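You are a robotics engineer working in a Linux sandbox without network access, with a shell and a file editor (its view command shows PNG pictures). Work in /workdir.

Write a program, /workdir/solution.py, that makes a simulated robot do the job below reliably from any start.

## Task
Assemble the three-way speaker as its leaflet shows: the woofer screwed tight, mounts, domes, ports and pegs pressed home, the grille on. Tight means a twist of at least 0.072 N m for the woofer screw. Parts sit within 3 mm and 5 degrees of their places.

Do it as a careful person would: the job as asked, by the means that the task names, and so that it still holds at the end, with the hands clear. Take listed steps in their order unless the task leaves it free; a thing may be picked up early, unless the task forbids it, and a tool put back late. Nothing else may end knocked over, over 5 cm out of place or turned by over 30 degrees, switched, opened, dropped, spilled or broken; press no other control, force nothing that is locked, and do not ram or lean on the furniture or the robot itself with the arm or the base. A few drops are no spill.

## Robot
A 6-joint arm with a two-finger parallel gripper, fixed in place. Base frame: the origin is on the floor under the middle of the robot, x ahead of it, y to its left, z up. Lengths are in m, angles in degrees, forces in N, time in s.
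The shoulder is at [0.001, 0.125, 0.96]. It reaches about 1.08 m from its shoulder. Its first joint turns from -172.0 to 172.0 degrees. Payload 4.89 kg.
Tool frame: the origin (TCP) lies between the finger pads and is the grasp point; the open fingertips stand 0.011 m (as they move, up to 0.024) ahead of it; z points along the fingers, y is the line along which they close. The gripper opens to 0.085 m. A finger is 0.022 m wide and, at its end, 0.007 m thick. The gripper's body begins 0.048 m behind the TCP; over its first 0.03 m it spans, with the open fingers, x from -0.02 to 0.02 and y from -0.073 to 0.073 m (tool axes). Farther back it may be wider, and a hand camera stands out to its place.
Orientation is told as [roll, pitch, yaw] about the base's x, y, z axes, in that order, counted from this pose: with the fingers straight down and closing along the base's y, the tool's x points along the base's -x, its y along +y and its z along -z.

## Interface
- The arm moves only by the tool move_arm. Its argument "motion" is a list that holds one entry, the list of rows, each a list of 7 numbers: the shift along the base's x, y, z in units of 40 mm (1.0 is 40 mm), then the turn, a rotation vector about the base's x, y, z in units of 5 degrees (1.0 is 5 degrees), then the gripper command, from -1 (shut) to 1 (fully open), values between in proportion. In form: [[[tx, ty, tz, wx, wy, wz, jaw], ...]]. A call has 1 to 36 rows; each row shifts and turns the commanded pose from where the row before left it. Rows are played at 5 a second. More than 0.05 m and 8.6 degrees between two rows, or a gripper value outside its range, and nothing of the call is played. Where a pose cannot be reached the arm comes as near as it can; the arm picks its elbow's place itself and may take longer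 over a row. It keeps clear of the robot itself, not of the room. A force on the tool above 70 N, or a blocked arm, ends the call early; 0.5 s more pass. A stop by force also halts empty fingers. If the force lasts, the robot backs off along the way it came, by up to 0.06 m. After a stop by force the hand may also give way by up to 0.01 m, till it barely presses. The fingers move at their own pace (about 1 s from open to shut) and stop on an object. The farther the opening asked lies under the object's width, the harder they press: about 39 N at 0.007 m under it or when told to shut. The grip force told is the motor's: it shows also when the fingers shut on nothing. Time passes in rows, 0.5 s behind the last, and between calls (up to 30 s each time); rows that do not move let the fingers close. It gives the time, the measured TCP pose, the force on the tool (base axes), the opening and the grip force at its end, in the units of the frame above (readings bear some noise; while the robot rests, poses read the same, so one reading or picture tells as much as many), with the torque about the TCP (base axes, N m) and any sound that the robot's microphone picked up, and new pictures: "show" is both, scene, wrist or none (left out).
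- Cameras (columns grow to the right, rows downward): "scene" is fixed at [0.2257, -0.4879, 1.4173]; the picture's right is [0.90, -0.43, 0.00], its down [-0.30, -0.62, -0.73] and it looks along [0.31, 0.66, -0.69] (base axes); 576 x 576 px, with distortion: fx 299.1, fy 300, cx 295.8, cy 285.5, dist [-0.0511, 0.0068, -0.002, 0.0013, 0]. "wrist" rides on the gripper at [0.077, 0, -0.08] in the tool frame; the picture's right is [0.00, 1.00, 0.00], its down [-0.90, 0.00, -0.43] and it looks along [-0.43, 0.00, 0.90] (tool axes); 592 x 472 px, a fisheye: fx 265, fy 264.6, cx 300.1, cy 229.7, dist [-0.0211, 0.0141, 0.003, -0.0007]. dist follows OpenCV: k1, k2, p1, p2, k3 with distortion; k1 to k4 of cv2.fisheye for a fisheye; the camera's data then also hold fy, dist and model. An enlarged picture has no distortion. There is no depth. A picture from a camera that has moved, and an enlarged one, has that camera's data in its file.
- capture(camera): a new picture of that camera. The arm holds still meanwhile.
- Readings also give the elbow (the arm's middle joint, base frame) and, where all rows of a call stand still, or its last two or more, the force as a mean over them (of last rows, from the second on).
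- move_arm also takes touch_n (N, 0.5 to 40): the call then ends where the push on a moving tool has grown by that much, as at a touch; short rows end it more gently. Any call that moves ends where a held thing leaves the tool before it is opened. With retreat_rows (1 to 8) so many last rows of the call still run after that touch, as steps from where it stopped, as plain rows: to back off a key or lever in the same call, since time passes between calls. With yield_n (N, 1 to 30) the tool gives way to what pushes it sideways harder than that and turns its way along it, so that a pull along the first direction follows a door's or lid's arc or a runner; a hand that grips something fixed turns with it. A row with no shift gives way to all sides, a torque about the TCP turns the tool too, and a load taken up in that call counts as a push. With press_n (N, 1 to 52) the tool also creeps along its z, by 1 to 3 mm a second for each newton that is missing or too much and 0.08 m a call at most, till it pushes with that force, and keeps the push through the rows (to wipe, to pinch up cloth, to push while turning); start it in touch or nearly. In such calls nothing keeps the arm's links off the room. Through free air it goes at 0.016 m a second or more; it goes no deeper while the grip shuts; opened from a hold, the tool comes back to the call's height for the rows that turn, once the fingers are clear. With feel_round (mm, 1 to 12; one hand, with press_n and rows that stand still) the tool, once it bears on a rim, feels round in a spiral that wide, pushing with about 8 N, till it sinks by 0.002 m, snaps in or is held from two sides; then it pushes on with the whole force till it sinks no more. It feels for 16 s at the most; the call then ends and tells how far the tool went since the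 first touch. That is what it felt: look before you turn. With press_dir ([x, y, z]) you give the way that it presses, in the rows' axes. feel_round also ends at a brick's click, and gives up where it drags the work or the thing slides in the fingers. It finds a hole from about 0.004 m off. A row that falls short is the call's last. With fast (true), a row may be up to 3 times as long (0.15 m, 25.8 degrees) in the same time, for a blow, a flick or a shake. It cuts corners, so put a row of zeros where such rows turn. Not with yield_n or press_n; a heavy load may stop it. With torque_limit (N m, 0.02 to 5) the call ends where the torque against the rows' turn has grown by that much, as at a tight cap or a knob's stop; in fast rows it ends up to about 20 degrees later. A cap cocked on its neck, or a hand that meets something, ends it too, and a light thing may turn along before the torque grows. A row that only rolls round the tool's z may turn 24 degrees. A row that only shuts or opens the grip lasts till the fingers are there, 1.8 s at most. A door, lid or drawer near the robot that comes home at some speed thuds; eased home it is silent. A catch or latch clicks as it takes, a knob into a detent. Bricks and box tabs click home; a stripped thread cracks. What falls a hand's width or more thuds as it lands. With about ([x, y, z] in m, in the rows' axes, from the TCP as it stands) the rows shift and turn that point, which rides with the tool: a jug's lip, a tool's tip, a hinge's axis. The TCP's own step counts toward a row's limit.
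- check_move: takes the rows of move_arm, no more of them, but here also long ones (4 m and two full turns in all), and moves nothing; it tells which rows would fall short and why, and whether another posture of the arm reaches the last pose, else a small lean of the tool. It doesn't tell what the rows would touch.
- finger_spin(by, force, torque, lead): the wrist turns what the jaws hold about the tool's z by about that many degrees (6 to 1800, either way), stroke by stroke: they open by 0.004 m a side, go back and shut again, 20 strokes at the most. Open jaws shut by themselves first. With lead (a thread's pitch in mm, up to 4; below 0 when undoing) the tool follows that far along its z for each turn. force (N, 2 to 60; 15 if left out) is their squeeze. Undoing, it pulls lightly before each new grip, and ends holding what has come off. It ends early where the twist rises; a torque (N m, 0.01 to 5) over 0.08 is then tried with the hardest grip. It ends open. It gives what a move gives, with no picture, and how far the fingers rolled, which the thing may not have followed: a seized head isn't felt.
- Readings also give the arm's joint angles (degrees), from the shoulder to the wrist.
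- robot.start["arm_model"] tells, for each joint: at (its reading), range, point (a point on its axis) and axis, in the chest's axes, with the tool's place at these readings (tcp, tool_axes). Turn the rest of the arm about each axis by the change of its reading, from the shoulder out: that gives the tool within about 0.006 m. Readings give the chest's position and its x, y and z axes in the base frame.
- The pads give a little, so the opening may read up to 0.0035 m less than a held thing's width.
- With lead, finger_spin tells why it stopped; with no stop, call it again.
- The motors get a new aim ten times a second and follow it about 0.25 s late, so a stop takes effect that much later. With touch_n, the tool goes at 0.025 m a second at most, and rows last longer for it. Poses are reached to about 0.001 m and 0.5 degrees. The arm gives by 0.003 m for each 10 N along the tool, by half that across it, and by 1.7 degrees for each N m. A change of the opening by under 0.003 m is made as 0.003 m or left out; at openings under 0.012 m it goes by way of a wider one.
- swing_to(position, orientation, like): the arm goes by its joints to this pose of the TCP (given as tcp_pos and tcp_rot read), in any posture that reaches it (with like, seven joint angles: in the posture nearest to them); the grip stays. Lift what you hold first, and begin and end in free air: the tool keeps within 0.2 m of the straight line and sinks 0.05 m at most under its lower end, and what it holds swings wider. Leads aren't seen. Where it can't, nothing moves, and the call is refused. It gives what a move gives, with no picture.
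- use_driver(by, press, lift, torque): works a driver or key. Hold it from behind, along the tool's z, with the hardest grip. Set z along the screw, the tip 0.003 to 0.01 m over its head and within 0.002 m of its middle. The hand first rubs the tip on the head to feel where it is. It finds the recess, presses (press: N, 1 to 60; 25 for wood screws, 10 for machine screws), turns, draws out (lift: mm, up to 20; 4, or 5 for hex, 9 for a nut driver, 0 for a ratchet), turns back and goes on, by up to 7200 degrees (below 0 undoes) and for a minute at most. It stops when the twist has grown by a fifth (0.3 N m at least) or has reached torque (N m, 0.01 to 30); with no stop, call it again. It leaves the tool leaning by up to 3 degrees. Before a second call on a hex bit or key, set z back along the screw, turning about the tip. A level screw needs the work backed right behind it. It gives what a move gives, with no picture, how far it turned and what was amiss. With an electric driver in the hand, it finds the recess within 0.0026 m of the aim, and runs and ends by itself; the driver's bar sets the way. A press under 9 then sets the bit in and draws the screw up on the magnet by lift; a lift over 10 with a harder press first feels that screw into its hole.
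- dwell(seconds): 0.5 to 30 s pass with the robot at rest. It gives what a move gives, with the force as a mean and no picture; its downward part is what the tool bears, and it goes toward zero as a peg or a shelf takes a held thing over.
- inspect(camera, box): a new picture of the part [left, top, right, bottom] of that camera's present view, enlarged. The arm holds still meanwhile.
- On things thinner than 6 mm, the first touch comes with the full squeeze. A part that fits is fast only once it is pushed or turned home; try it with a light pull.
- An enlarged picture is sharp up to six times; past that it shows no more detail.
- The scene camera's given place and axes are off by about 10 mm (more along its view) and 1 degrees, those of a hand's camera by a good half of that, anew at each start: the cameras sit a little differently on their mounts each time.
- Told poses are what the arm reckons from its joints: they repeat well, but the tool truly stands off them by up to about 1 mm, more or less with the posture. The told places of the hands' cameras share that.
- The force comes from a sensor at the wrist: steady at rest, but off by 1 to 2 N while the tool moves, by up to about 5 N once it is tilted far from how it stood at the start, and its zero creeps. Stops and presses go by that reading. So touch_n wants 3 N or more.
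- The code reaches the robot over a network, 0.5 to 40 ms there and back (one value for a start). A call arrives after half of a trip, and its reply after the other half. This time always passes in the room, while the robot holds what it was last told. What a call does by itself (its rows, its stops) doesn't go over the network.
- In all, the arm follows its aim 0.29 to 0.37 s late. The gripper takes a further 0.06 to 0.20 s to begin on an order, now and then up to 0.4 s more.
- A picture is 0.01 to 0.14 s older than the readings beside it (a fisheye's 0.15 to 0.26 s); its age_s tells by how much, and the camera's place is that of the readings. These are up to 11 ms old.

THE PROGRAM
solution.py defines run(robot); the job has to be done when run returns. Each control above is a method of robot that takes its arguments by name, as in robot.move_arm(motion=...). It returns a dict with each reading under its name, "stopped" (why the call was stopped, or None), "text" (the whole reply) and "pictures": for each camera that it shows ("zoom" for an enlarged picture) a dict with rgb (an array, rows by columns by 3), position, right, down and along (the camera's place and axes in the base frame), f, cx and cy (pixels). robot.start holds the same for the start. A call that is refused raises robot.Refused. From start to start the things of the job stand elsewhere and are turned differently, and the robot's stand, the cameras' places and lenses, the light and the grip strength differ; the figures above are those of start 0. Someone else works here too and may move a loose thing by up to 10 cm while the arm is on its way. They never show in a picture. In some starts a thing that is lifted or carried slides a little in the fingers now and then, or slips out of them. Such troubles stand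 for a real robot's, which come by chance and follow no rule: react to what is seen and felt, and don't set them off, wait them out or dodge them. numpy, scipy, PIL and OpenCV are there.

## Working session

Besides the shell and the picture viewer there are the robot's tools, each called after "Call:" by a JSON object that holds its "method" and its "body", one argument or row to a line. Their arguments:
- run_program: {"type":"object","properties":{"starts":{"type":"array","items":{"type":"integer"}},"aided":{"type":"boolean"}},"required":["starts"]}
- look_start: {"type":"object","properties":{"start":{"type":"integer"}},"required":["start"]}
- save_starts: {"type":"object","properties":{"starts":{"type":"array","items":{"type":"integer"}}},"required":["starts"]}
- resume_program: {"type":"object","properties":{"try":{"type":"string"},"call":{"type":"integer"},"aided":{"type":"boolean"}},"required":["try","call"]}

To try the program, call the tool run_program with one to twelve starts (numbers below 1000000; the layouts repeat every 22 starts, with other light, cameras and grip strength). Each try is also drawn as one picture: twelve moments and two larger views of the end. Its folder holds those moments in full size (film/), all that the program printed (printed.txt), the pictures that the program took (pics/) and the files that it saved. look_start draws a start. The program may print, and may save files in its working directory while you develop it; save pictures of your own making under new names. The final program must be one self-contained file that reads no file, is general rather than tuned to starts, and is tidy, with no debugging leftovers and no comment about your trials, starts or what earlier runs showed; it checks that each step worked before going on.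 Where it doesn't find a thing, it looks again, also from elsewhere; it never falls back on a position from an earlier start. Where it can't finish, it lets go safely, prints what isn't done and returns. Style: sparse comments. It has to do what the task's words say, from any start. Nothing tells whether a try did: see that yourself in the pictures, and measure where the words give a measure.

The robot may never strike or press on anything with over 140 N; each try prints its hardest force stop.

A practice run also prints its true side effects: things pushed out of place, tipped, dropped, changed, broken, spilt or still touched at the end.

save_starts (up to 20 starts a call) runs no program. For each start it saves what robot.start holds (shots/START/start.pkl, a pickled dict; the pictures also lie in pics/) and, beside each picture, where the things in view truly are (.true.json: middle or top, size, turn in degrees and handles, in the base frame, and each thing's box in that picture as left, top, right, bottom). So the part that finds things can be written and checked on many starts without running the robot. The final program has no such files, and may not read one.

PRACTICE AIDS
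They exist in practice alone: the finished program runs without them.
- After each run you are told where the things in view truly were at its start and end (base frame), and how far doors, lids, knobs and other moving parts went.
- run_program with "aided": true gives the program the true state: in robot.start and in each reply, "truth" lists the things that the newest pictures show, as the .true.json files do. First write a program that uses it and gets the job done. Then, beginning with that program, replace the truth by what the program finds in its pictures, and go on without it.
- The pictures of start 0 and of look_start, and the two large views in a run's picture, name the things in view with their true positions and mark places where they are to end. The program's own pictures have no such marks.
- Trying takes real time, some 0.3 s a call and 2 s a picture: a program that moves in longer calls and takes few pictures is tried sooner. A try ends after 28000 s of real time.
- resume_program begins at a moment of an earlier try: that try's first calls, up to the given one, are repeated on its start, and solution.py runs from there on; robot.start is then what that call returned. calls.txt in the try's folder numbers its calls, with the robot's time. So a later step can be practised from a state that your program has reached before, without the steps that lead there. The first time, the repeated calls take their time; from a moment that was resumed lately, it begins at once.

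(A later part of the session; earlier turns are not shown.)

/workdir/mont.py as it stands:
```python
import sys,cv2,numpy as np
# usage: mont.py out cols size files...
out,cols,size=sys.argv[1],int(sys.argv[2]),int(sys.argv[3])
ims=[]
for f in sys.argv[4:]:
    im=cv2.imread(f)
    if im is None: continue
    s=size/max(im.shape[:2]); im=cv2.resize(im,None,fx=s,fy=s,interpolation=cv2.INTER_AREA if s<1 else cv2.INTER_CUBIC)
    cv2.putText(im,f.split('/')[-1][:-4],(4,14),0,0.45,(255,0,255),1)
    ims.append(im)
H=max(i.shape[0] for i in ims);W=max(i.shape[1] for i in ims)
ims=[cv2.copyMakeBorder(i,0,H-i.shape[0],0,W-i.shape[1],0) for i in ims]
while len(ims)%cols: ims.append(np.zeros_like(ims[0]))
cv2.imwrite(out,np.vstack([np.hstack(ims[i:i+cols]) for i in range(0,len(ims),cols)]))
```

Call:
{"method": "run_program", "body": {
  "starts": [101,103,27,37,41,50]
}}

```text
start 101: the program ran to its end; ended at 585 s after 259 calls; force stops 0; side effects: none; picture: runs/043_start101/film.png
truly, at the start (base frame, m): three-way cabinet middle [0.672, 0.389, 0.758], turned -45.0 degrees; square woofer middle [0.915, 0.255, 0.753], turned 6.0 degrees; slatted grille middle [0.454, 0.671, 0.725], turned -53.0 degrees; woofer screw middle [0.514, 0.228, 0.723], turned -158.0 degrees; midrange mount middle [0.459, 0.34, 0.74], turned 164.0 degrees; dome midrange middle [0.832, 0.183, 0.739], turned 44.0 degrees; tweeter mount middle [0.728, 0.513, 0.735], turned 135.0 degrees; dome tweeter middle [0.63, 0.101, 0.734], turned -32.0 degrees; bass port middle [0.566, 0.277, 0.736], turned -69.0 degrees; bass port middle [0.664, 0.051, 0.736], turned -129.0 degrees; grille peg middle [0.309, 0.656, 0.727], turned -169.0 degrees; grille peg middle [0.541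, 0.662, 0.736], turned -109.0 degrees; grille peg middle [0.584, 0.589, 0.736], turned -50.0 degrees; grille peg middle [0.513, 0.6, 0.736], turned -119.0 degrees; screw block middle [0.718, 0.095, 0.73], turned -45.0 degrees; peg block middle [0.354, 0.467, 0.73], turned -45.0 degrees
truly, at the end (base frame, m): three-way cabinet middle [0.672, 0.389, 0.758], turned -45.0 degrees; square woofer middle [0.628, 0.433, 0.785], turned 45.0 degrees; slatted grille middle [0.454, 0.671, 0.725], turned -53.0 degrees; woofer screw middle [0.628, 0.485, 0.799], turned 90.0 degrees; midrange mount middle [0.459, 0.34, 0.74], turned 164.0 degrees; dome midrange middle [0.832, 0.183, 0.739], turned 44.0 degrees; tweeter mount middle [0.728, 0.513, 0.735], turned 135.0 degrees; dome tweeter middle [0.63, 0.101, 0.734], turned -32.0 degrees; bass port middle [0.566, 0.277, 0.736], turned -69.0 degrees; bass port middle [0.664, 0.051, 0.736], turned -129.0 degrees; grille peg middle [0.309, 0.656, 0.727], turned -169.0 degrees; grille peg middle [0.541, 0.662, 0.736], turned -109.0 degrees; grille peg middle [0.584, 0.589, 0.736], turned -50.0 degrees; grille peg middle [0.513, 0.6, 0.736], turned -119.0 degrees; leaflet middle [0.892, 0.543, 0.853], turned -44.0 degrees; screw block middle [0.718, 0.095, 0.73], turned -45.0 degrees
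rehearsed drop of woofer; trying again
rehearsed drop of screw; trying again
the screw could not be taken where it was; trying again
the screw was not gripped; trying again
the screw was not gripped; trying again
the screw was not gripped; trying again
no place to look from; trying again
no place to look from; trying again
no place to look from; trying again
no place to look from; trying again
no place to look from; trying again
no place to look from; trying again
no place to look from; trying again
no place to look from; trying again
no place to look from; trying again
no place to look from; trying again
no place to look from; trying again
no place to look from
Not done: screw 3 set in, screw 4 set in, screw 1 tight, screw 2 tight, screw 3 tight, screw 4 tight, midrange mount home, tweeter mount home, midrange dome home, tweeter dome home, port 1 home, port 2 home, peg 1 home, peg 2 home, peg 3 home, peg 4 home, grille home

start 103: the program ran to its end; ended at 1663 s after 813 calls; force stops 0; side effects: none; picture: runs/043_start103/film.png
truly, at the start (base frame, m): three-way cabinet middle [0.672, 0.389, 0.758], turned -45.0 degrees; square woofer middle [0.915, 0.314, 0.753], turned 67.0 degrees; slatted grille middle [0.46, 0.661, 0.725], turned -35.0 degrees; midrange mount middle [0.386, 0.383, 0.74], turned -10.0 degrees; dome midrange middle [0.623, 0.239, 0.739], turned 23.0 degrees; tweeter mount middle [0.514, 0.313, 0.735], turned 15.0 degrees; dome tweeter middle [0.885, 0.033, 0.734], turned -116.0 degrees; bass port middle [0.737, 0.175, 0.736], turned 138.0 degrees; bass port middle [0.845, 0.132, 0.736], turned -12.0 degrees; grille peg middle [0.518, 0.738, 0.73], turned 55.0 degrees; grille peg middle [0.472, 0.62, 0.727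], turned 56.0 degrees; grille peg middle [0.258, 0.616, 0.727], turned -125.0 degrees; grille peg middle [0.539, 0.542, 0.737], turned 111.0 degrees; peg block middle [0.323, 0.529, 0.73], turned -68.0 degrees
truly, at the end (base frame, m): three-way cabinet middle [0.666, 0.389, 0.758], turned -45.0 degrees; square woofer middle [0.621, 0.433, 0.785], turned 46.0 degrees; slatted grille middle [0.666, 0.389, 0.831], turned -45.0 degrees; midrange mount middle [0.683, 0.372, 0.782], turned -40.0 degrees; dome midrange middle [0.683, 0.372, 0.795], turned 39.0 degrees; tweeter mount middle [0.737, 0.319, 0.787], turned 16.0 degrees; dome tweeter middle [0.737, 0.319, 0.8], turned -74.0 degrees; bass port middle [0.679, 0.307, 0.778], turned 134.0 degrees; bass port middle [0.748, 0.376, 0.778], turned -60.0 degrees; grille peg middle [0.709, 0.254, 0.812], turned 163.0 degrees; grille peg middle [0.802, 0.347, 0.812], turned 174.0 degrees; leaflet middle [0.858, 0.635, 0.853], turned -42.0 degrees; electric cross screwdriver middle [0.989, 0.179, 0.879], turned 45.0 degrees; screw block middle [0.718, 0.096, 0.73], turned -45.0 degrees
truly, parts that move: electric cross screwdriver shaft turns from 0 (shut) to 360 (open) degrees: 0 at the start, 0 to 0 on the way, 0 at the end; way bar (green end pushed in: it drives in; red: o slides from -5 (shut) to 5 (open) mm: 5 at the start, 5 to 5 on the way, 5 at the end
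the screw slid in the fingers; trying again
rehearsed drop of tweeter dome; trying again
rehearsed drop of peg; trying again
rehearsed drop of peg; trying again
rehearsed drop of grille; trying again
rehearsed drop of grille; trying again
The speaker is assembled.

start 27: the program ran to its end; ended at 1503 s after 739 calls; force stops 0; side effects: none; picture: runs/043_start27/film.png
truly, at the start (base frame, m): three-way cabinet middle [0.742, 0.318, 0.758], turned -45.0 degrees; square woofer middle [1.001, 0.23, 0.753], turned -152.0 degrees; slatted grille middle [0.532, 0.561, 0.725], turned -44.0 degrees; midrange mount middle [0.542, 0.315, 0.74], turned -48.0 degrees; dome midrange middle [0.802, 0.105, 0.739], turned -37.0 degrees; tweeter mount middle [0.893, 0.192, 0.735], turned 136.0 degrees; dome tweeter middle [0.921, 0.077, 0.734], turned 45.0 degrees; bass port middle [0.599, 0.259, 0.736], turned 21.0 degrees; bass port middle [0.75, -0.052, 0.735], turned 169.0 degrees; grille peg middle [0.508, 0.658, 0.737], turned 23.0 degrees; grille peg middle [0.429, 0.3, 0.727], turned -85.0 degrees; grille peg middle [0.566, 0.172, 0.727], turned -162.0 degrees; grille peg middle [0.499, 0.236, 0.727], turned -45.0 degrees; peg block middle [0.424, 0.396, 0.73], turned -45.0 degrees
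truly, at the end (base frame, m): three-way cabinet middle [0.741, 0.317, 0.758], turned -46.0 degrees; square woofer middle [0.697, 0.362, 0.785], turned -136.0 degrees; slatted grille middle [0.742, 0.318, 0.831], turned -46.0 degrees; woofer screw middle [0.645, 0.363, 0.794], turned 128.0 degrees; woofer screw middle [0.698, 0.414, 0.794], turned 58.0 degrees; woofer screw middle [0.75, 0.361, 0.794], turned -31.0 degrees; woofer screw middle [0.697, 0.31, 0.794], turned -152.0 degrees; midrange mount middle [0.757, 0.3, 0.782], turned -64.0 degrees; dome midrange middle [0.757, 0.3, 0.795], turned -9.0 degrees; tweeter mount middle [0.81, 0.246, 0.787], turned -138.0 degrees; dome tweeter middle [0.81, 0.246, 0.8], turned 61.0 degrees; bass port middle [0.823, 0.303, 0.778], turned 117.0 degrees; bass port middle [0.753, 0.234, 0.778], turned 169.0 degrees; grille peg middle [0.876, 0.273, 0.812], turned -89.0 degrees; grille peg middle [0.781, 0.181, 0.812], turned -114.0 degrees; grille peg middle [0.606, 0.362, 0.812], turned 165.0 degrees
rehearsed drop of woofer; trying again
the screw is not tight; trying again
rehearsed drop of tweeter mount; trying again
rehearsed drop of grille; trying again
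The speaker is assembled.

start 37: the program ran to its end; ended at 1647 s after 823 calls; force stops 0; side effects: none; picture: runs/043_start37/film.png
truly, at the start (base frame, m): three-way cabinet middle [0.672, 0.389, 0.758], turned -45.0 degrees; square woofer middle [0.915, 0.314, 0.753], turned 67.0 degrees; slatted grille middle [0.46, 0.661, 0.725], turned -35.0 degrees; midrange mount middle [0.386, 0.383, 0.74], turned -10.0 degrees; dome midrange middle [0.623, 0.239, 0.739], turned 23.0 degrees; tweeter mount middle [0.514, 0.313, 0.735], turned 15.0 degrees; dome tweeter middle [0.885, 0.033, 0.734], turned -116.0 degrees; bass port middle [0.737, 0.175, 0.736], turned 138.0 degrees; bass port middle [0.845, 0.132, 0.736], turned -12.0 degrees; grille peg middle [0.518, 0.738, 0.73], turned 55.0 degrees; grille peg middle [0.472, 0.62, 0.727], turned 56.0 degrees; grille peg middle [0.258, 0.616, 0.727], turned -125.0 degrees; grille peg middle [0.539, 0.542, 0.737], turned 111.0 degrees; peg block middle [0.323, 0.529, 0.73], turned -68.0 degrees
truly, at the end (base frame, m): three-way cabinet middle [0.67, 0.386, 0.758], turned -45.0 degrees; square woofer middle [0.626, 0.43, 0.785], turned 45.0 degrees; slatted grille middle [0.67, 0.386, 0.831], turned -45.0 degrees; woofer screw middle [0.678, 0.43, 0.794], turned -13.0 degrees; woofer screw middle [0.626, 0.482, 0.794], turned 69.0 degrees; woofer screw middle [0.626, 0.377, 0.794], turned -87.0 degrees; woofer screw middle [0.574, 0.429, 0.794], turned -156.0 degrees; midrange mount middle [0.687, 0.369, 0.782], turned -40.0 degrees; dome midrange middle [0.687, 0.369, 0.795], turned 38.0 degrees; tweeter mount middle [0.741, 0.316, 0.787], turned 16.0 degrees; dome tweeter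 middle [0.741, 0.316, 0.8], turned -77.0 degrees; bass port middle [0.753, 0.373, 0.778], turned 123.0 degrees; bass port middle [0.684, 0.303, 0.778], turned -120.0 degrees; grille peg middle [0.534, 0.428, 0.812], turned 134.0 degrees; grille peg middle [0.713, 0.25, 0.812], turned 163.0 degrees; grille peg middle [0.627, 0.522, 0.812], turned 166.0 degrees
truly, parts that move: way bar (green end pushed in: it drives in; red: o slides from -5 (shut) to 5 (open) mm: 5 at the start, 5 to 5 on the way, 5 at the end
rehearsed drop of woofer; trying again
rehearsed drop of tweeter dome; trying again
rehearsed drop of port; trying again
rehearsed drop of peg; trying again
rehearsed drop of grille; trying again
The speaker is assembled.

start 41: the program ran to its end; ended at 1817 s after 778 calls; force stops 0; side effects: none; picture: runs/043_start41/film.png
truly, at the start (base frame, m): three-way cabinet middle [0.363, 0.648, 0.758], turned 2.0 degrees; square woofer middle [0.598, 0.721, 0.753], turned 19.0 degrees; slatted grille middle [0.011, 0.739, 0.725], turned 23.0 degrees; midrange mount middle [0.206, 0.413, 0.74], turned -84.0 degrees; dome midrange middle [0.765, 0.522, 0.739], turned -132.0 degrees; tweeter mount middle [0.156, 0.565, 0.735], turned 90.0 degrees; dome tweeter middle [0.325, 0.468, 0.734], turned 98.0 degrees; bass port middle [0.494, 0.788, 0.736], turned -44.0 degrees; bass port middle [0.644, 0.587, 0.736], turned -165.0 degrees; grille peg middle [0.144, 0.689, 0.73], turned -75.0 degrees; grille peg middle [0.052, 0.805, 0.737], turned -91.0 degrees; grille peg middle [0.238, 0.789, 0.727], turned -124.0 degrees; grille peg middle [-0.005, 0.748, 0.737], turned -97.0 degrees; peg block middle [0.07, 0.48, 0.73],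 turned 0.0 degrees; black terminal nut middle [-0.23, 0.57, 0.73], turned 0.0 degrees; red terminal nut middle [-0.238, 0.645, 0.73], turned 0.0 degrees
truly, at the end (base frame, m): three-way cabinet middle [0.364, 0.647, 0.758], turned 2.0 degrees; square woofer middle [0.302, 0.646, 0.785], turned 2.0 degrees; slatted grille middle [0.011, 0.739, 0.725], turned 23.0 degrees; midrange mount middle [0.388, 0.648, 0.782], turned -90.0 degrees; dome midrange middle [0.765, 0.522, 0.739], turned -132.0 degrees; tweeter mount middle [0.387, 0.648, 0.78], turned 59.0 degrees; dome tweeter middle [0.325, 0.468, 0.734], turned 98.0 degrees; bass port middle [0.494, 0.788, 0.736], turned -44.0 degrees; bass port middle [0.644, 0.587, 0.736], turned -165.0 degrees; grille peg middle [0.144, 0.689, 0.73], turned -75.0 degrees; grille peg middle [0.052, 0.805, 0.737], turned -91.0 degrees; grille peg middle [0.238, 0.789, 0.727], turned -124.0 degrees; grille peg middle [-0.005, 0.748, 0.737], turned -97.0 degrees; electric cross screwdriver middle [0.747, 0.64, 0.879], turned 68.0 degrees; cross screwdriver middle [0.777, 0.717, 0.821], turned 68.0 degrees; leaflet middle [0.461, 0.958, 0.853], turned -2.0 degrees
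truly, parts that move: way bar (green end pushed in: it drives in; red: o slides from -5 (shut) to 5 (open) mm: 5 at the start, 5 to 5 on the way, 5 at the end; electric cross screwdriver shaft turns from 0 (shut) to 360 (open) degrees: 0 at the start, 0 to 0 on the way, 0 at the end
rehearsed drop of screw; trying again
stopped in row 4: the held thing left the tool; trying again
stopped in row 4: the held thing left the tool; trying again
the fingers met something over the screw; trying again
stopped in row 3: the held thing left the tool; trying again
rehearsed drop of tweeter mount; trying again
no loose tweeter mount was found; trying again
no loose tweeter mount was found; trying again
no loose tweeter mount was found
Not done: tweeter mount home, midrange dome home, tweeter dome home, port 1 home, port 2 home, peg 1 home, peg 2 home, peg 3 home, peg 4 home, grille home

start 50: the program ran to its end; ended at 1827 s after 780 calls; force stops 0; side effects: tw high on the floor; picture: runs/043_start50/film.png
truly, at the start (base frame, m): three-way cabinet middle [0.749, 0.474, 0.758], turned -40.0 degrees; square woofer middle [0.926, 0.315, 0.753], turned -165.0 degrees; slatted grille middle [0.533, 0.726, 0.725], turned -39.0 degrees; woofer screw middle [0.655, 0.223, 0.723], turned -56.0 degrees; woofer screw middle [0.661, 0.347, 0.723], turned -43.0 degrees; midrange mount middle [0.346, 0.661, 0.74], turned 135.0 degrees; dome midrange middle [0.796, 0.25, 0.739], turned -43.0 degrees; tweeter mount middle [0.619, 0.404, 0.735], turned -4.0 degrees; dome tweeter middle [0.892, 0.154, 0.734], turned 134.0 degrees; bass port middle [0.498, 0.391, 0.736], turned 20.0 degrees; bass port middle [0.706, 0.279, 0.736], turned 63.0 degrees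; grille peg middle [0.516, 0.643, 0.737], turned -146.0 degrees; grille peg middle [0.663, 0.68, 0.737], turned 177.0 degrees; grille peg middle [0.532, 0.43, 0.727], turned 160.0 degrees; grille peg middle [0.576, 0.318, 0.727], turned -156.0 degrees; screw block middle [0.788, 0.166, 0.73], turned -45.0 degrees
truly, at the end (base frame, m): three-way cabinet middle [0.748, 0.474, 0.758], turned -41.0 degrees; square woofer middle [0.701, 0.514, 0.785], turned -131.0 degrees; slatted grille middle [0.533, 0.726, 0.725], turned -39.0 degrees; woofer screw middle [0.753, 0.519, 0.794], turned -47.0 degrees; woofer screw middle [0.705, 0.463, 0.794], turned 104.0 degrees; woofer screw middle [0.649, 0.511, 0.794], turned -169.0 degrees; midrange mount middle [0.766, 0.459, 0.782], turned 68.0 degrees; dome midrange middle [0.766, 0.459, 0.795], turned -23.0 degrees; tweeter mount middle [0.824, 0.409, 0.787], turned -14.0 degrees; bass port middle [0.498, 0.391, 0.736], turned 20.0 degrees; bass port middle [0.706, 0.279, 0.736], turned 63.0 degrees; grille peg middle [0.516, 0.643, 0.737], turned -146.0 degrees; grille peg middle [0.663, 0.68, 0.737], turned 177.0 degrees; grille peg middle [0.532, 0.43, 0.727], turned 160.0 degrees; grille peg middle [0.576, 0.318, 0.727], turned -156.0 degrees; leaflet middle [0.985, 0.651, 0.853], turned -45.0 degrees
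truly, parts that move: way bar (green end pushed in: it drives in; red: o slides from -5 (shut) to 5 (open) mm: 5 at the start, 5 to 5 on the way, 5 at the end; electric cross screwdriver shaft turns from 0 (shut) to 360 (open) degrees: 0 at the start, 0 to 0 on the way, 0 at the end
rehearsed drop of screw; trying again
rehearsed drop of midrange mount; trying again
rehearsed drop of tweeter dome; trying again
no loose tweeter dome was found; trying again
no loose tweeter dome was found; trying again
no loose tweeter dome was found
Not done: tweeter dome home, port 1 home, port 2 home, peg 1 home, peg 2 home, peg 3 home, peg 4 home, grille home
```

```bash
cd /workdir && cat lg && grep -n "DROPPED\|TROUBLE\|anyhow\|plan\|grip \|examine\|=====" runs/043_start101/log.txt | cut -c1-260 | tail -60
```

```text
#!/bin/bash
# lg RUN from to : compact log
cut -c1-${W:-150} /workdir/runs/$1/log.txt | grep -v "cand\|register\|stroke\|torque_limit\|checkpoint\|left the tool\| move {'touch\|move {'press" | awk -v a=$2 -v b=$3 '$1>=a && $1<=b {$2=""; print}' | sed 's/  */ /g; s/\[ /[/g'
99: 161.2   361    #2 anyhow woofer q 0.93 d [0. 0. 0.] rot [0. 0. 0.] axis [-0. -0.  1.] at [ 20.53  42.24 111.  ] evidence 0.597038 mat 0.125
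100: 161.2   362 plan woofer direct True cost 0.14/0.17 grasp 0.00 w 20/31 lean 0>0 r 0.77>0.72 z 751.9
101: 174.8   370    #3 examine woofer q 0.89 d [-0.06  0.54  0.  ] rot [ 0.   -0.   -0.04]
102: 180.4   374 grip woofer width 0.0192 miss [-0.09 -0.01  0.43] left 0 air 122
112: 192.4   389 ===== screw 1 set in
113: 192.4   390 plan screw direct True cost 2.37/4.21 grasp 1.10 w 9/20 lean 52>30 r 0.50>0.76 z 791.7
114: 199.4   396    #10 examine screw q 0.36 d [-0.54  0.41  0.  ] rot [ 0.   -0.    0.18]
116: 205.4   401 grip screw width 0.0088 miss [-0.32 -0.54  0.41] left 1.078 air 0.4981
129: 221.2   427 ===== screw 2 set in
130: 221.2   429 plan screw direct False cost 0.80/3.62 grasp 0.55 w 9/20 lean 0>0 r 0.71>0.62 z 722.6
131: 228.6   435    #17 examine screw q 0.42 d [ 0.28 -1.6   0.  ] rot [ 0.   -0.   -0.34]
133: 234.2   438 grip screw width 0.0088 miss [-0.1   0.23  0.2 ] left 1.367 air 0.1981
135: 245.2   449 plan screw direct True cost 2.33/3.19 grasp 1.10 w 9/20 lean 60>23 r 0.62>0.75 z 791.7
136: 252.8   453    #18 examine screw q 0.34 d [0.31 0.13 0.  ] rot [0.   0.   1.46]
137: 258.5   457 grip screw width 0.0088 miss [ 0.57  0.55 -0.04] left 0 air 1.078
138: 264.0   462 DROPPED screw 0.5264 12 27 [0.64 0.47 0.93] [-0.08  0.03  0.21] None
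139: 266.3   463 TROUBLE rehearsed drop of screw
143: 289.5   486    #19 anyhow screw q 0.28 d [0. 0. 0.] rot [0. 0. 0.] axis [-0.46  0.08 -0.89] at [81.88 79.01  5.7 ] evidence 0.14941177 mat 0.4309
144: 303.4   506    #20 anyhow screw q 0.48 d [0. 0. 0.] rot [0. 0. 0.] axis [-0.09  0.   -1.  ] at [-23.71  37.61  94.07] evidence 0.439085 mat 0
145: 323.3   524    #21 examine screw q 0.43 d [-0.07  0.05  0.  ] rot [0. 0. 0.]
146: 326.5   528    #22 examine screw q 0.37 d [-0.37  0.19  0.  ] rot [-0. -0.  0.]
147: 326.5   536 TROUBLE the screw could not be taken where it was
148: 326.5   544 plan screw direct False cost 1.87/4.34 grasp 0.63 w 5/16 lean 47>45 r 0.76>0.53 z 726.6
149: 343.8   556    #23 examine screw q 0.41 d [ 0.55 -0.31  0.  ] rot [ 0.  0. -0.]
150: 349.3   559 grip screw width 0 miss [ 0.18 -0.18  0.36] left 0 air 86.57
151: 352.0   562 TROUBLE the screw was not gripped
154: 365.2   580    #24 anyhow screw q 0.45 d [0. 0. 0.] rot [0. 0. 0.] axis [-0.09 -0.36  0.93] at [ 40.15 130.95  -1.13] evidence 0.18108931 mat 0.9662
155: 365.2   583 plan screw direct False cost 3.06/5.62 grasp 1.82 w 20/31 lean 8>8 r 0.85>0.62 z 722.6
156: 376.4   590    #25 examine screw q 0.59 d [ 0.27 -0.3   0.  ] rot [0.   0.   1.25]
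157: 382.1   594 grip screw width 0 miss [0.06 0.27 0.39] left 0 air 0.7721
158: 386.5   596 TROUBLE the screw was not gripped
160: 416.8   624    #26 anyhow screw q 0.23 d [0. 0. 0.] rot [0. 0. 0.] axis [-0.74  0.67  0.02] at [214.36 171.69   7.62] evidence 0.8484096 mat 0.4375
161: 444.9   646    #27 anyhow screw q 0.31 d [0. 0. 0.] rot [0. 0. 0.] axis [ 0.2  -0.07 -0.98] at [-41.51 172.8   11.02] evidence 0.7960785 mat 0.3114
162: 466.9   668    #28 anyhow screw q 0.25 d [0. 0. 0.] rot [0. 0. 0.] axis [-0.71  0.7  -0.02] at [195.78 171.44   7.18] evidence 0.928366 mat 0.375
163: 466.9   668 plan screw direct True cost 1.83/1.90 grasp 1.10 w 9/20 lean 14>8 r 0.86>0.75 z 791.7
164: 480.1   675    #29 examine screw q 0.31 d [-0.65  5.02  0.  ] rot [-0. -0.  0.]
165: 480.1   675 plan screw direct True cost 1.77/1.83 grasp 1.10 w 9/20 lean 14>8 r 0.87>0.75 z 791.7
166: 482.2   677    #30 examine screw q 0.37 d [-0.4   1.98  0.  ] rot [ 0.  0. -0.]
167: 487.8   681 grip screw width 0.0044 miss [-0.67 -0.16 -0.72] left 0 air 0.1405
168: 492.2   684 TROUBLE the screw was not gripped
173: 512.8   708    #31 anyhow screw q 0.58 d [0. 0. 0.] rot [0. 0. 0.] axis [-0.13 -0.03 -0.99] at [ 36.22 132.6   -2.7 ] evidence 0.22300652 mat 0.9375
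174: 512.8   712 plan screw direct False cost 0.97/4.54 grasp 0.80 w 21/32 lean 0>0 r 0.78>0.62 z 722.6
175: 530.4   724    #32 examine screw q 0.4 d [-2.7   1.84  0.  ] rot [ 0.   -0.   -4.73]
176: 536.4   728 grip screw width 0.0204 miss [0.07 0.05 0.68] left 0 air 0.8953
178: 546.6   739 plan screw direct True cost 3.17/4.03 grasp 1.10 w 9/20 lean 60>23 r 0.62>0.75 z 791.7
179: 553.5   743    #33 examine screw q 0.36 d [ 2.26 -0.83  0.  ] rot [-0.   -0.    1.92]
180: 559.1   747 grip screw width 0.0088 miss [-0.31 -0.34  0.17] left 0 air 1.078
188: 572.4   767 ===== screw 3 set in
189: 572.4   767 TROUBLE no place to look from
190: 572.4   768 TROUBLE no place to look from
191: 572.4   769 TROUBLE no place to look from
192: 572.4   769 TROUBLE no place to look from
193: 572.4   770 TROUBLE no place to look from
194: 572.4   771 TROUBLE no place to look from
195: 572.4   772 TROUBLE no place to look from
196: 572.4   772 TROUBLE no place to look from
197: 572.4   773 TROUBLE no place to look from
198: 572.4   774 TROUBLE no place to look from
199: 572.4   775 TROUBLE no place to look from
200: 572.4   775 TROUBLE no place to look from
```

```bash
cd /workdir && for s in 103 27 37 41 50; do echo "== $s"; grep "DROPPED\|TROUBLE\|anyhow" runs/043_start$s/log.txt | cut -c1-230; done
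```

```text
== 103
 280.1   513 TROUBLE the screw slid in the fingers
 919.8  1311 DROPPED tweeter dome 0.9165 13 19 [0.74 0.32 0.86] [ 0.1  -0.    0.14] None
 922.4  1312 TROUBLE rehearsed drop of tweeter dome
 940.2  1351    #76 anyhow tweeter dome q 0.77 d [0. 0. 0.] rot [0. 0. 0.] axis [0. 0. 1.] at [100.06  -0.18  79.75] evidence 0.536128 mat 0
1060.4  1470    #90 anyhow peg q 0.81 d [0. 0. 0.] rot [0. 0. 0.] axis [ 0.93  0.36 -0.  ] at [-197.81   18.92   17.11] evidence 0.86363447 mat 0.625
1112.6  1504 DROPPED peg 0.9468 22 28 [0.78 0.35 0.86] [0.11 0.05 0.14] thud
1114.9  1505 TROUBLE rehearsed drop of peg
1130.7  1530    #93 anyhow peg q 0.75 d [0. 0. 0.] rot [0. 0. 0.] axis [-0.63 -0.32  0.71] at [120.75  51.19  93.68] evidence 0.8505761 mat 0.494
1262.0  1669    #112 anyhow peg q 0.79 d [0. 0. 0.] rot [0. 0. 0.] axis [ 0.57  0.79 -0.23] at [-350.38  143.69    8.94] evidence 0.7666868 mat 0.7875
1352.5  1787    #123 anyhow peg q 0.68 d [0. 0. 0.] rot [0. 0. 0.] axis [ 0.83 -0.55  0.01] at [-300.23   27.65    6.92] evidence 0.19599757 mat 1
1411.4  1839 DROPPED peg 0.7432 16 27 [0.7  0.26 0.9 ] [ 0.11 -0.07  0.18] thud
1413.8  1841 TROUBLE rehearsed drop of peg
1429.4  1867    #126 anyhow peg q 0.85 d [0. 0. 0.] rot [0. 0. 0.] axis [ 0.19 -0.98  0.  ] at [ 130.33 -105.01    6.54] evidence 0.6833636 mat 0.8125
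1498.4  1959 DROPPED grille 0.6562 10 20 [0.66 0.39 0.88] [-0.    0.    0.16] None
1501.1  1961 TROUBLE rehearsed drop of grille
1516.4  1984    #136 anyhow grille q 0.85 d [0. 0. 0.] rot [0. 0. 0.] axis [-0.22 -0.19  0.96] at [-97.33  29.17 109.41] evidence 0.70824337 mat 0.5463
1540.0  2008 DROPPED grille 0.2333 2 13 [0.66 0.39 0.9 ] [-0.   -0.    0.18] None
1542.7  2010 TROUBLE rehearsed drop of grille
1556.7  2031    #138 anyhow grille q 0.22 d [0. 0. 0.] rot [0. 0. 0.] axis [ 0.2  -0.16  0.97] at [-114.18   44.86    1.34] evidence 0.16366546 mat 0.5587
1570.8  2049    #139 anyhow grille q 0 d [0. 0. 0.] rot [0. 0. 0.] axis [-0.03  0.04  1.  ] at [-409.17   34.68   10.35] evidence 0.0 mat 0.8846
1585.2  2067    #140 anyhow grille q 0 d [0. 0. 0.] rot [0. 0. 0.] axis [ 0. -0.  1.] at [159.17   2.4    4.69] evidence 0.00012004802 mat 0.6967
1608.3  2103    #141 anyhow grille q 0.86 d [0. 0. 0.] rot [0. 0. 0.] axis [-0.24 -0.2   0.95] at [-97.33  21.3  107.59] evidence 0.73025215 mat 0.6124
== 27
 130.4   348 DROPPED woofer 0.7158 10 19 [0.69 0.36 0.89] [-0.06 -0.01  0.17] None
 132.9   349 TROUBLE rehearsed drop of woofer
 148.6   371    #2 anyhow woofer q 0.81 d [0. 0. 0.] rot [0. 0. 0.] axis [0. 0. 1.] at [  9.93  51.63 111.  ] evidence 0.5628702 mat 0.4162
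 507.9   794 TROUBLE the screw is not tight
 897.5  1239 DROPPED tweeter mount 0.6219 4 11 [0.81 0.25 0.86] [ 0.1  -0.    0.14] None
 900.3  1241 TROUBLE rehearsed drop of tweeter mount
 915.2  1266    #70 anyhow tweeter mount q 0.58 d [0. 0. 0.] rot [0. 0. 0.] axis [ 0.53 -0.83  0.17] at [316.75  -4.85  20.03] evidence 0.84377104 mat 0.7445
1210.1  1558    #105 anyhow peg q 0.71 d [0. 0. 0.] rot [0. 0. 0.] axis [-0.91 -0.41  0.11] at [-406.27   68.53   16.33] evidence 0.6122903 mat 0.8438
1436.9  1839 DROPPED grille 0.7873 12 20 [0.74 0.32 0.88] [ 0.   -0.    0.16] None
1439.7  1841 TROUBLE rehearsed drop of grille
1453.5  1868    #146 anyhow grille q 0.78 d [0. 0. 0.] rot [0. 0. 0.] axis [0.19 0.2  0.96] at [-28.45  12.53 100.25] evidence 0.79471785 mat 0.6266
== 37
 133.0   343 DROPPED woofer 0.721 9 18 [0.63 0.43 0.88] [-0.06 -0.    0.16] None
 135.5   344 TROUBLE rehearsed drop of woofer
 150.6   365    #2 anyhow woofer q 0.93 d [0. 0. 0.] rot [0. 0. 0.] axis [0. 0. 1.] at [ 17.18  60.81 111.  ] evidence 0.56616604 mat 0.375
 949.5  1334 DROPPED tweeter dome 0.9336 12 18 [0.74 0.31 0.86] [ 0.1  -0.    0.14] None
 952.2  1335 TROUBLE rehearsed drop of tweeter dome
 968.6  1371    #73 anyhow tweeter dome q 0.7 d [0. 0. 0.] rot [0. 0. 0.] axis [ 0.33 -0.4   0.85] at [102.47   0.15  89.43] evidence 0.57245886 mat 0
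1078.2  1464 DROPPED port 0.974 22 28 [0.68 0.3  0.88] [ 0.07 -0.05  0.16] None
1080.9  1465 TROUBLE rehearsed drop of port
1096.0  1494    #87 anyhow port q 0.78 d [0. 0. 0.] rot [0. 0. 0.] axis [-0.21  0.78  0.6 ] at [ 54.98 -41.69  91.52] evidence 0.8235734 mat 1
1116.5  1519    #88 anyhow port q 0.74 d [0. 0. 0.] rot [0. 0. 0.] axis [-0.21  0.78  0.6 ] at [ 55.05 -41.76  92.04] evidence 0.78722185 mat 1
1178.9  1577    #95 anyhow peg q 0.94 d [0. 0. 0.] rot [0. 0. 0.] axis [ 0.93  0.36 -0.  ] at [-202.86   18.64   17.18] evidence 0.86533254 mat 0.5938
1331.2  1746    #114 anyhow peg q 0.66 d [0. 0. 0.] rot [0. 0. 0.] axis [ 0.57  0.79 -0.23] at [-355.52  142.63   10.25] evidence 0.76757634 mat 0.8125
1421.8  1861    #125 anyhow peg q 0.84 d [0. 0. 0.] rot [0. 0. 0.] axis [ 0.83 -0.56  0.  ] at [-305.72   24.92    6.85] evidence 0.17525773 mat 1
1477.1  1912 DROPPED peg 0.8046 18 27 [0.7  0.26 0.86] [ 0.11 -0.07  0.14] thud, thud
1479.4  1914 TROUBLE rehearsed drop of peg
1495.7  1942    #128 anyhow peg q 0.79 d [0. 0. 0.] rot [0. 0. 0.] axis [ 0.8 -0.6  0. ] at [282.22 -39.13   7.24] evidence 0.63917524 mat 1
1588.9  2063 DROPPED grille 0.9154 14 20 [0.67 0.39 0.88] [-0.   -0.    0.16] None
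1591.6  2065 TROUBLE rehearsed drop of grille
1605.8  2089    #142 anyhow grille q 0.91 d [0. 0. 0.] rot [0. 0. 0.] axis [ 0. -0.  1.] at [  1.01   1.41 110.28] evidence 0.77222896 mat 0.704
== 41
 188.6   381 DROPPED screw 0.07126 2 28 [0.52 0.57 0.93] [ 0.15 -0.08  0.21] thud
 191.0   383 TROUBLE rehearsed drop of screw
 206.0   406    #16 anyhow screw q 0.46 d [0. 0. 0.] rot [0. 0. 0.] axis [ 0.17 -0.98  0.14] at [ 169.66 -111.94    3.69] evidence 0.45368192 mat 1
 274.1   467 TROUBLE stopped in row 4: the held thing left the tool
 292.5   493    #25 anyhow screw q 0.46 d [0. 0. 0.] rot [0. 0. 0.] axis [ 0.68 -0.72  0.14] at [ 52.18 127.03   3.18] evidence 0.41167754 mat 0.9987
 315.7   510 TROUBLE stopped in row 4: the held thing left the tool
 344.2   541    #27 anyhow screw q 0.51 d [0. 0. 0.] rot [0. 0. 0.] axis [-0.72  0.68  0.14] at [ 73.55 104.04   3.18] evidence 0.4543791 mat 0.9681
 425.6   619 TROUBLE the fingers met something over the screw
 439.9   632 TROUBLE stopped in row 3: the held thing left the tool
 462.0   657    #37 anyhow screw q 0.49 d [0. 0. 0.] rot [0. 0. 0.] axis [-0.66  0.74  0.14] at [ 71.88 101.     3.16] evidence 0.47939 mat 0.9735
1005.2  1257 DROPPED tweeter mount 0.724 10 19 [0.46 0.65 0.86] [ 0.1  -0.    0.14] None
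1008.0  1259 TROUBLE rehearsed drop of tweeter mount
1022.4  1284    #69 anyhow tweeter mount q 0.39 d [0. 0. 0.] rot [0. 0. 0.] axis [-0.07  0.07  1.  ] at [25.02 -0.31 69.12] evidence 0.30817983 mat 0
1044.7  1311    #70 anyhow tweeter mount q 0.12 d [0. 0. 0.] rot [0. 0. 0.] axis [-0.17  0.24 -0.95] at [ 396.51 -132.56   25.7 ] evidence 0.13733412 mat 0.625
1065.3  1341    #71 anyhow tweeter mount q 0.14 d [0. 0. 0.] rot [0. 0. 0.] axis [0.16 0.09 0.98] at [102.28   0.77  89.17] evidence 0.12960982 mat 0
1151.0  1439    #72 anyhow tweeter mount q 0.45 d [0. 0. 0.] rot [0. 0. 0.] axis [-0.1  0.   1. ] at [25.25 -0.62 69.73] evidence 0.3128144 mat 0
1178.1  1462    #73 anyhow tweeter mount q 0.25 d [0. 0. 0.] rot [0. 0. 0.] axis [-0.7  -0.72 -0.03] at [132.72 140.55  22.74] evidence 0.22388594 mat 0.6875
1197.6  1494    #74 anyhow tweeter mount q 0.41 d [0. 0. 0.] rot [0. 0. 0.] axis [-0.07 -0.04  1.  ] at [24.6  -0.27 68.16] evidence 0.27470788 mat 0
1225.7  1523    #75 anyhow tweeter mount q 0.17 d [0. 0. 0.] rot [0. 0. 0.] axis [ 0.03 -0.86 -0.5 ] at [122.43 130.9   18.56] evidence 0.1311943 mat 0.7188
1245.5  1547    #76 anyhow tweeter mount q 0.29 d [0. 0. 0.] rot [0. 0. 0.] axis [-0.16 -0.1   0.98] at [24.38 -0.81 79.39] evidence 0.34240445 mat 0
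1266.2  1566    #77 anyhow tweeter mount q 0.11 d [0. 0. 0.] rot [0. 0. 0.] axis [-0.97 -0.25 -0.05] at [289.9  -66.13  17.39] evidence 0.12414339 mat 0.8438
1284.4  1592    #78 anyhow tweeter mount q 0.35 d [0. 0. 0.] rot [0. 0. 0.] axis [-0.06 -0.04  1.  ] at [19.19  5.64 67.8 ] evidence 0.19746485 mat 0
1311.6  1617    #79 anyhow tweeter mount q 0.08 d [0. 0. 0.] rot [0. 0. 0.] axis [-0.84 -0.47 -0.25] at [ 404.05 -134.37   27.13] evidence 0.20277281 mat 0.6017
1311.6  1617 TROUBLE no loose tweeter mount was found
1402.9  1722    #80 anyhow tweeter mount q 0.31 d [0. 0. 0.] rot [0. 0. 0.] axis [0.1  0.18 0.98] at [22.2  -2.76 71.83] evidence 0.310002 mat 0
1425.9  1753    #81 anyhow tweeter mount q 0.41 d [0. 0. 0.] rot [0. 0. 0.] axis [-0.05 -0.05  1.  ] at [24.5  -0.14 68.66] evidence 0.2909883 mat 0
1446.7  1779    #82 anyhow tweeter mount q 0.45 d [0. 0. 0.] rot [0. 0. 0.] axis [-0.07  0.07  0.99] at [24.72 -1.   69.66] evidence 0.3409388 mat 0
1468.2  1812    #83 anyhow tweeter mount q 0.32 d [0. 0. 0.] rot [0. 0. 0.] axis [ 0.33  0.2  -0.92] at [22.07  2.26 79.36] evidence 0.45177263 mat 0
1492.1  1841    #84 anyhow tweeter mount q 0.38 d [0. 0. 0.] rot [0. 0. 0.] axis [-0.04  0.31  0.95] at [24.05 -5.18 65.73] evidence 0.16094276 mat 0
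1513.7  1872    #85 anyhow tweeter mount q 0.22 d [0. 0. 0.] rot [0. 0. 0.] axis [ 0.97  0.03 -0.25] at [-24.69  19.72  95.84] evidence 0.47169736 mat 1
1537.5  1907    #86 anyhow tweeter mount q 0.43 d [0. 0. 0.] rot [0. 0. 0.] axis [-0.06  0.    1.  ] at [24.61 -0.54 68.88] evidence 0.2888889 mat 0
1558.7  1935    #87 anyhow tweeter mount q 0.29 d [0. 0. 0.] rot [0. 0. 0.] axis [ 0.36  0.17 -0.92] at [26.62 -3.06 74.31] evidence 0.40396118 mat 0
1558.7  1935 TROUBLE no loose tweeter mount was found
1653.2  2048    #88 anyhow tweeter mount q 0.42 d [0. 0. 0.] rot [0. 0. 0.] axis [-0.1   0.02  0.99] at [25.   -0.55 69.25] evidence 0.30560508 mat 0
1673.4  2077    #89 anyhow tweeter mount q 0.19 d [0. 0. 0.] rot [0. 0. 0.] axis [-0.07  0.98  0.17] at [ 2.47  3.71 96.15] evidence 0.71150726 mat 1
1694.7  2109    #90 anyhow tweeter mount q 0.23 d [0. 0. 0.] rot [0. 0. 0.] axis [0.26 0.41 0.87] at [19.76 -7.14 82.7 ] evidence 0.40348583 mat 0
1717.9  2141    #91 anyhow tweeter mount q 0.34 d [0. 0. 0.] rot [0. 0. 0.] axis [-0.18  0.3   0.93] at [25.9  -4.47 66.19] evidence 0.18181819 mat 0
1738.3  2173    #92 anyhow tweeter mount q 0.41 d [0. 0. 0.] rot [0. 0. 0.] axis [-0.06 -0.02  1.  ] at [24.39  0.04 68.46] evidence 0.28282827 mat 0
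1759.0  2202    #93 anyhow tweeter mount q 0.23 d [0. 0. 0.] rot [0. 0. 0.] axis [ 0.02 -0.86  0.5 ] at [-43.56 -28.52  81.82] evidence 0.24365221 mat 1
1784.4  2230    #94 anyhow tweeter mount q 0.13 d [0. 0. 0.] rot [0. 0. 0.] axis [-0.7  -0.69 -0.18] at [128.39 144.11  20.48] evidence 0.13808675 mat 0.8391
1804.2  2256    #95 anyhow tweeter mount q 0.22 d [0. 0. 0.] rot [0. 0. 0.] axis [ 0.13 -0.76  0.64] at [271.89 -58.84  25.72] evidence 0.21330957 mat 0.7812
1804.2  2256 TROUBLE no loose tweeter mount was found
== 50
 239.8   448 DROPPED screw 0.6782 14 26 [0.64 0.51 0.9 ] [-0.11 -0.05  0.18] None
 242.2   450 TROUBLE rehearsed drop of screw
 261.7   476    #22 anyhow screw q 0.59 d [0. 0. 0.] rot [0. 0. 0.] axis [ 0.65 -0.75  0.14] at [ -69.27 -103.15    3.48] evidence 0.39930284 mat 0.9089
 805.0  1105 DROPPED midrange mount 0.716 12 22 [0.77 0.46 0.87] [ 0.02 -0.    0.15] None
 808.0  1108 TROUBLE rehearsed drop of midrange mount
 821.5  1132    #55 anyhow midrange mount q 0.21 d [0. 0. 0.] rot [0. 0. 0.] axis [-0.2  -0.04 -0.98] at [25.    0.91 80.17] evidence 0.20551471 mat 0
 841.1  1156    #56 anyhow midrange mount q 0.86 d [0. 0. 0.] rot [0. 0. 0.] axis [-0.  0.  1.] at [-101.23    6.45   99.6 ] evidence 0.8416667 mat 0
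 985.9  1316 DROPPED tweeter dome 0.499 9 23 [0.7  0.34 0.86] [ 0.05 -0.13  0.14] thud
 988.7  1318 TROUBLE rehearsed drop of tweeter dome
1002.7  1350    #76 anyhow tweeter dome q 0.32 d [0. 0. 0.] rot [0. 0. 0.] axis [-0.05  0.16 -0.99] at [99.36 -0.48 80.26] evidence 0.39166102 mat 0
1024.3  1377    #77 anyhow tweeter dome q 0.24 d [0. 0. 0.] rot [0. 0. 0.] axis [ 0.77 -0.45 -0.46] at [  98.94 -179.31   19.74] evidence 0.18372774 mat 0.5978
1043.3  1402    #78 anyhow tweeter dome q 0.26 d [0. 0. 0.] rot [0. 0. 0.] axis [ 0.77 -0.45 -0.46] at [  99.18 -180.47   19.96] evidence 0.31913456 mat 0.6598
1106.7  1478    #79 anyhow tweeter dome q 0.41 d [0. 0. 0.] rot [0. 0. 0.] axis [ 0.14 -0.    0.99] at [652.41 -73.46  20.16] evidence 0.8724814 mat 0.7406
1163.3  1539    #80 anyhow tweeter dome q 0.32 d [0. 0. 0.] rot [0. 0. 0.] axis [ 0.08 -0.24 -0.97] at [99.7  -0.04 81.23] evidence 0.4279468 mat 0
1185.0  1565    #81 anyhow tweeter dome q 0.35 d [0. 0. 0.] rot [0. 0. 0.] axis [ 0.77 -0.45 -0.45] at [  99.39 -176.31   22.11] evidence 0.41356772 mat 0.5938
1204.3  1589    #82 anyhow tweeter dome q 0.32 d [0. 0. 0.] rot [0. 0. 0.] axis [ 0.04 -0.05 -1.  ] at [101.56   0.48  78.65] evidence 0.3704755 mat 0
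1223.0  1608    #83 anyhow tweeter dome q 0.3 d [0. 0. 0.] rot [0. 0. 0.] axis [ 0.88 -0.47 -0.11] at [  93.5  -171.17    7.99] evidence 0.15095785 mat 0.787
1240.9  1630    #84 anyhow tweeter dome q 0.32 d [0. 0. 0.] rot [0. 0. 0.] axis [ 0.83  0.55 -0.05] at [-141.47 -223.31   21.14] evidence 0.25936443 mat 0.625
1260.0  1657    #85 anyhow tweeter dome q 0.26 d [0. 0. 0.] rot [0. 0. 0.] axis [-0.23 -0.41 -0.88] at [ 28.86   1.08 103.55] evidence 0.8672977 mat 0
1284.4  1686    #86 anyhow tweeter dome q 0.31 d [0. 0. 0.] rot [0. 0. 0.] axis [-0.77 -0.45 -0.45] at [-140.61 -228.67   19.89] evidence 0.20887986 mat 0.5875
1284.4  1686 TROUBLE no loose tweeter dome was found
1346.3  1765    #87 anyhow tweeter dome q 0.23 d [0. 0. 0.] rot [0. 0. 0.] axis [ 0.74 -0.44 -0.51] at [ 100.91 -178.18   23.23] evidence 0.26008564 mat 0.625
1380.7  1808    #88 anyhow tweeter dome q 0.43 d [0. 0. 0.] rot [0. 0. 0.] axis [ 0.61 -0.3  -0.74] at [671.84 -57.15  -3.54] evidence 0.31471714 mat 0.7632
1417.3  1854    #89 anyhow tweeter dome q 0.28 d [0. 0. 0.] rot [0. 0. 0.] axis [-0.26  0.96 -0.1 ] at [99.19  0.77 72.94] evidence 0.27383366 mat 1
1438.2  1880    #90 anyhow tweeter dome q 0.16 d [0. 0. 0.] rot [0. 0. 0.] axis [-0.04 -0.06 -1.  ] at [23.43 -0.46 78.72] evidence 0.14942528 mat 0
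1459.3  1909    #91 anyhow tweeter dome q 0.34 d [0. 0. 0.] rot [0. 0. 0.] axis [ 0.48 -0.23 -0.84] at [102.27   0.83  73.13] evidence 0.23461798 mat 0
1480.6  1943    #92 anyhow tweeter dome q 0.25 d [0. 0. 0.] rot [0. 0. 0.] axis [ 0.65  0.76 -0.02] at [-33.44  35.19 100.33] evidence 0.6028848 mat 1
1503.1  1975    #93 anyhow tweeter dome q 0.15 d [0. 0. 0.] rot [0. 0. 0.] axis [ 0.98 -0.06 -0.2 ] at [-22.48  20.37  88.79] evidence 0.45895877 mat 1
1526.3  2005    #94 anyhow tweeter dome q 0.15 d [0. 0. 0.] rot [0. 0. 0.] axis [-0.72  0.69  0.05] at [-28.02 -31.77  87.  ] evidence 0.40987152 mat 1
1546.3  2032    #95 anyhow tweeter dome q 0.15 d [0. 0. 0.] rot [0. 0. 0.] axis [0.09 0.99 0.06] at [-35.64 -34.    96.57] evidence 0.6551724 mat 1
1546.3  2032 TROUBLE no loose tweeter dome was found
1604.6  2112    #96 anyhow tweeter dome q 0.26 d [0. 0. 0.] rot [0. 0. 0.] axis [ 0.74 -0.44 -0.5 ] at [  98.7  -179.98   19.1 ] evidence 0.20414695 mat 0.5314
1645.4  2165    #97 anyhow tweeter dome q 0.42 d [0. 0. 0.] rot [0. 0. 0.] axis [0.14 0.06 0.99] at [657.38 -77.26  14.82] evidence 0.79039896 mat 0.6562
1682.0  2219    #98 anyhow tweeter dome q 0.33 d [0. 0. 0.] rot [0. 0. 0.] axis [ 0.29  0.25 -0.92] at [100.19   1.84  74.49] evidence 0.26608068 mat 0
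1703.2  2247    #99 anyhow tweeter dome q 0.29 d [0. 0. 0.] rot [0. 0. 0.] axis [ 0.48 -0.01 -0.88] at [96.61 -3.25 77.73] evidence 0.30200586 mat 0
1722.7  2275    #100 anyhow tweeter dome q 0.22 d [0. 0. 0.] rot [0. 0. 0.] axis [ 0.75 -0.08 -0.65] at [ 26.01   4.93 102.64] evidence 0.64345276 mat 1
1744.4  2303    #101 anyhow tweeter dome q 0.38 d [0. 0. 0.] rot [0. 0. 0.] axis [ 0.02 -0.52 -0.86] at [101.79  -2.7   74.53] evidence 0.21419878 mat 0
1763.9  2332    #102 anyhow tweeter dome q 0.14 d [0. 0. 0.] rot [0. 0. 0.] axis [-0.94 -0.09  0.31] at [-17.22  19.63  89.27] evidence 0.5312148 mat 1
1787.5  2365    #103 anyhow tweeter dome q 0.15 d [0. 0. 0.] rot [0. 0. 0.] axis [-0.99 -0.05  0.11] at [-28.94  26.7   89.53] evidence 0.60649085 mat 1
1810.4  2396    #104 anyhow tweeter dome q 0.16 d [0. 0. 0.] rot [0. 0. 0.] axis [0.23 0.87 0.44] at [-30.02 -38.37  87.49] evidence 0.45922923 mat 1
1810.4  2396 TROUBLE no loose tweeter dome was found
```

```bash
cd /workdir && head -c 1500 runs/043_start101/log.txt | head -3; grep -n "survey" runs/043_start101/log.txt | cut -c1-1500; grep "cand screw" runs/043_start101/log.txt | head -30; python3 mont.py v/m.jpg 1 1500 runs/043_start101/f020.jpg runs/043_start101/f024.jpg runs/043_start101/f031.jpg
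```

```text
  87.0   182    cand grille [454. 672. 725.] 0.64 0.8 1 0.63
  87.0   196    cand peg block [679. 460. 806.] 0.75 0.27 0.19 0.97
  87.0   197    cand peg block [745. 396. 806.] 0.74 0.22 0.17 0.85
83:  87.0   300 survey [('cabinet', array([0.67, 0.39, 0.76])), ('grille', array([0.45, 0.67, 0.72])), ('midrange mount', array([0.46, 0.34, 0.74])), ('woofer', array([0.92, 0.26, 0.75])), ('port', array([0.57, 0.28, 0.74])), ('port', array([0.66, 0.05, 0.74])), ('tweeter mount', array([0.73, 0.51, 0.73])), ('peg', array([0.31, 0.66, 0.73])), ('peg', array([0.54, 0.66, 0.74])), ('midrange dome', array([0.83, 0.18, 0.74])), ('tweeter dome', array([0.63, 0.1 , 0.73])), ('peg', array([0.51, 0.6 , 0.74])), ('screw', array([0.79, 0.46, 0.72])), ('screw', array([0.75, 0.15, 0.72])), ('screw', array([0.52, 0.23, 0.72])), ('peg', array([0.58, 0.58, 0.74])), ('screw', array([0.79, 0.25, 0.72]))] [-0.   -0.   -0.01]
  87.0   207    cand screw block [140. 888. 730.] 0.73 0.15 0.53 0.6
  87.0   207    cand screw block [756. 385. 806.] 0.69 0.21 0.31 0.86
  87.0   208    cand screw block [665. 473. 806.] 0.64 0.27 0.31 0.96
  87.0   208    cand screw block [772. 431. 730.] 0.64 0.19 0.19 0.46
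  87.0   208    cand screw block [383. 754. 730.] 0.64 0.17 0.74 0.69
  87.0   209    cand screw block [685. 887. 730.] 0.59 0.12 0.78 0
  87.0   209    cand screw block [1172.   72.  730.] 0.58 0.13 0.85 0
  87.0   242    cand screw [786. 456. 723.] 0.8 0.47 1 0.7
  87.0   243    cand screw [747. 148. 723.] 0.77 0.37 1 0.7
  87.0   244    cand screw [785. 250. 723.] 0.76 0.36 0.91 0.59
  87.0   244    cand screw [515. 228. 723.] 0.76 0.38 1 0.69
  87.0   246    cand screw [481. 335. 723.] 0.62 0.14 0.48 1
  87.0   247    cand screw [472. 357. 723.] 0.62 0.2 0.66 1
  87.0   248    cand screw [1123.  -71.  723.] 0.61 0.33 0.47 0.82
  87.0   249    cand screw [212. 845. 723.] 0.6 0.3 0.63 0.89
  87.0   250    cand screw [1134.  -61.  723.] 0.56 0.37 0.45 0.88
  87.0   251    cand screw [932. 283. 723.] 0.55 0.18 0.62 0.86
  87.0   253    cand screw [399. 983. 723.] 0.55 0.25 0.39 1
  87.0   254    cand screw [ 920. -242.  723.] 0.55 0.2 0.67 0.91
  87.0   257    cand screw [202. 475. 723.] 0.55 0.18 0.44 0.96
 271.7   468    cand screw [546. 285. 723.] 0.39 0.42 0.46 0.97
 271.7   468    cand screw [795. 446. 723.] 0.32 0.26 0.93 0.46
 271.7   468    cand screw [789. 390. 723.] 0.32 0.62 0.58 0.5
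 355.7   567    cand screw [532. 555. 733.] 0.34 0.27 0.66 0.5
 355.7   567    cand screw [790. 446. 723.] 0.33 0.2 0.92 0.44
 394.4   603    cand screw [786. 460. 723.] 0.7 0.62 1 0.72
 498.6   690    cand screw [785. 461. 723.] 0.73 0.51 1 0.76
 498.6   690    cand screw [657. 461. 799.] 0.38 0.11 1 0.71
 498.6   690    cand screw [658. 466. 799.] 0.37 0.11 1 0.72
 498.6   691    cand screw [670. 434. 799.] 0.37 0.33 1 0.74
```

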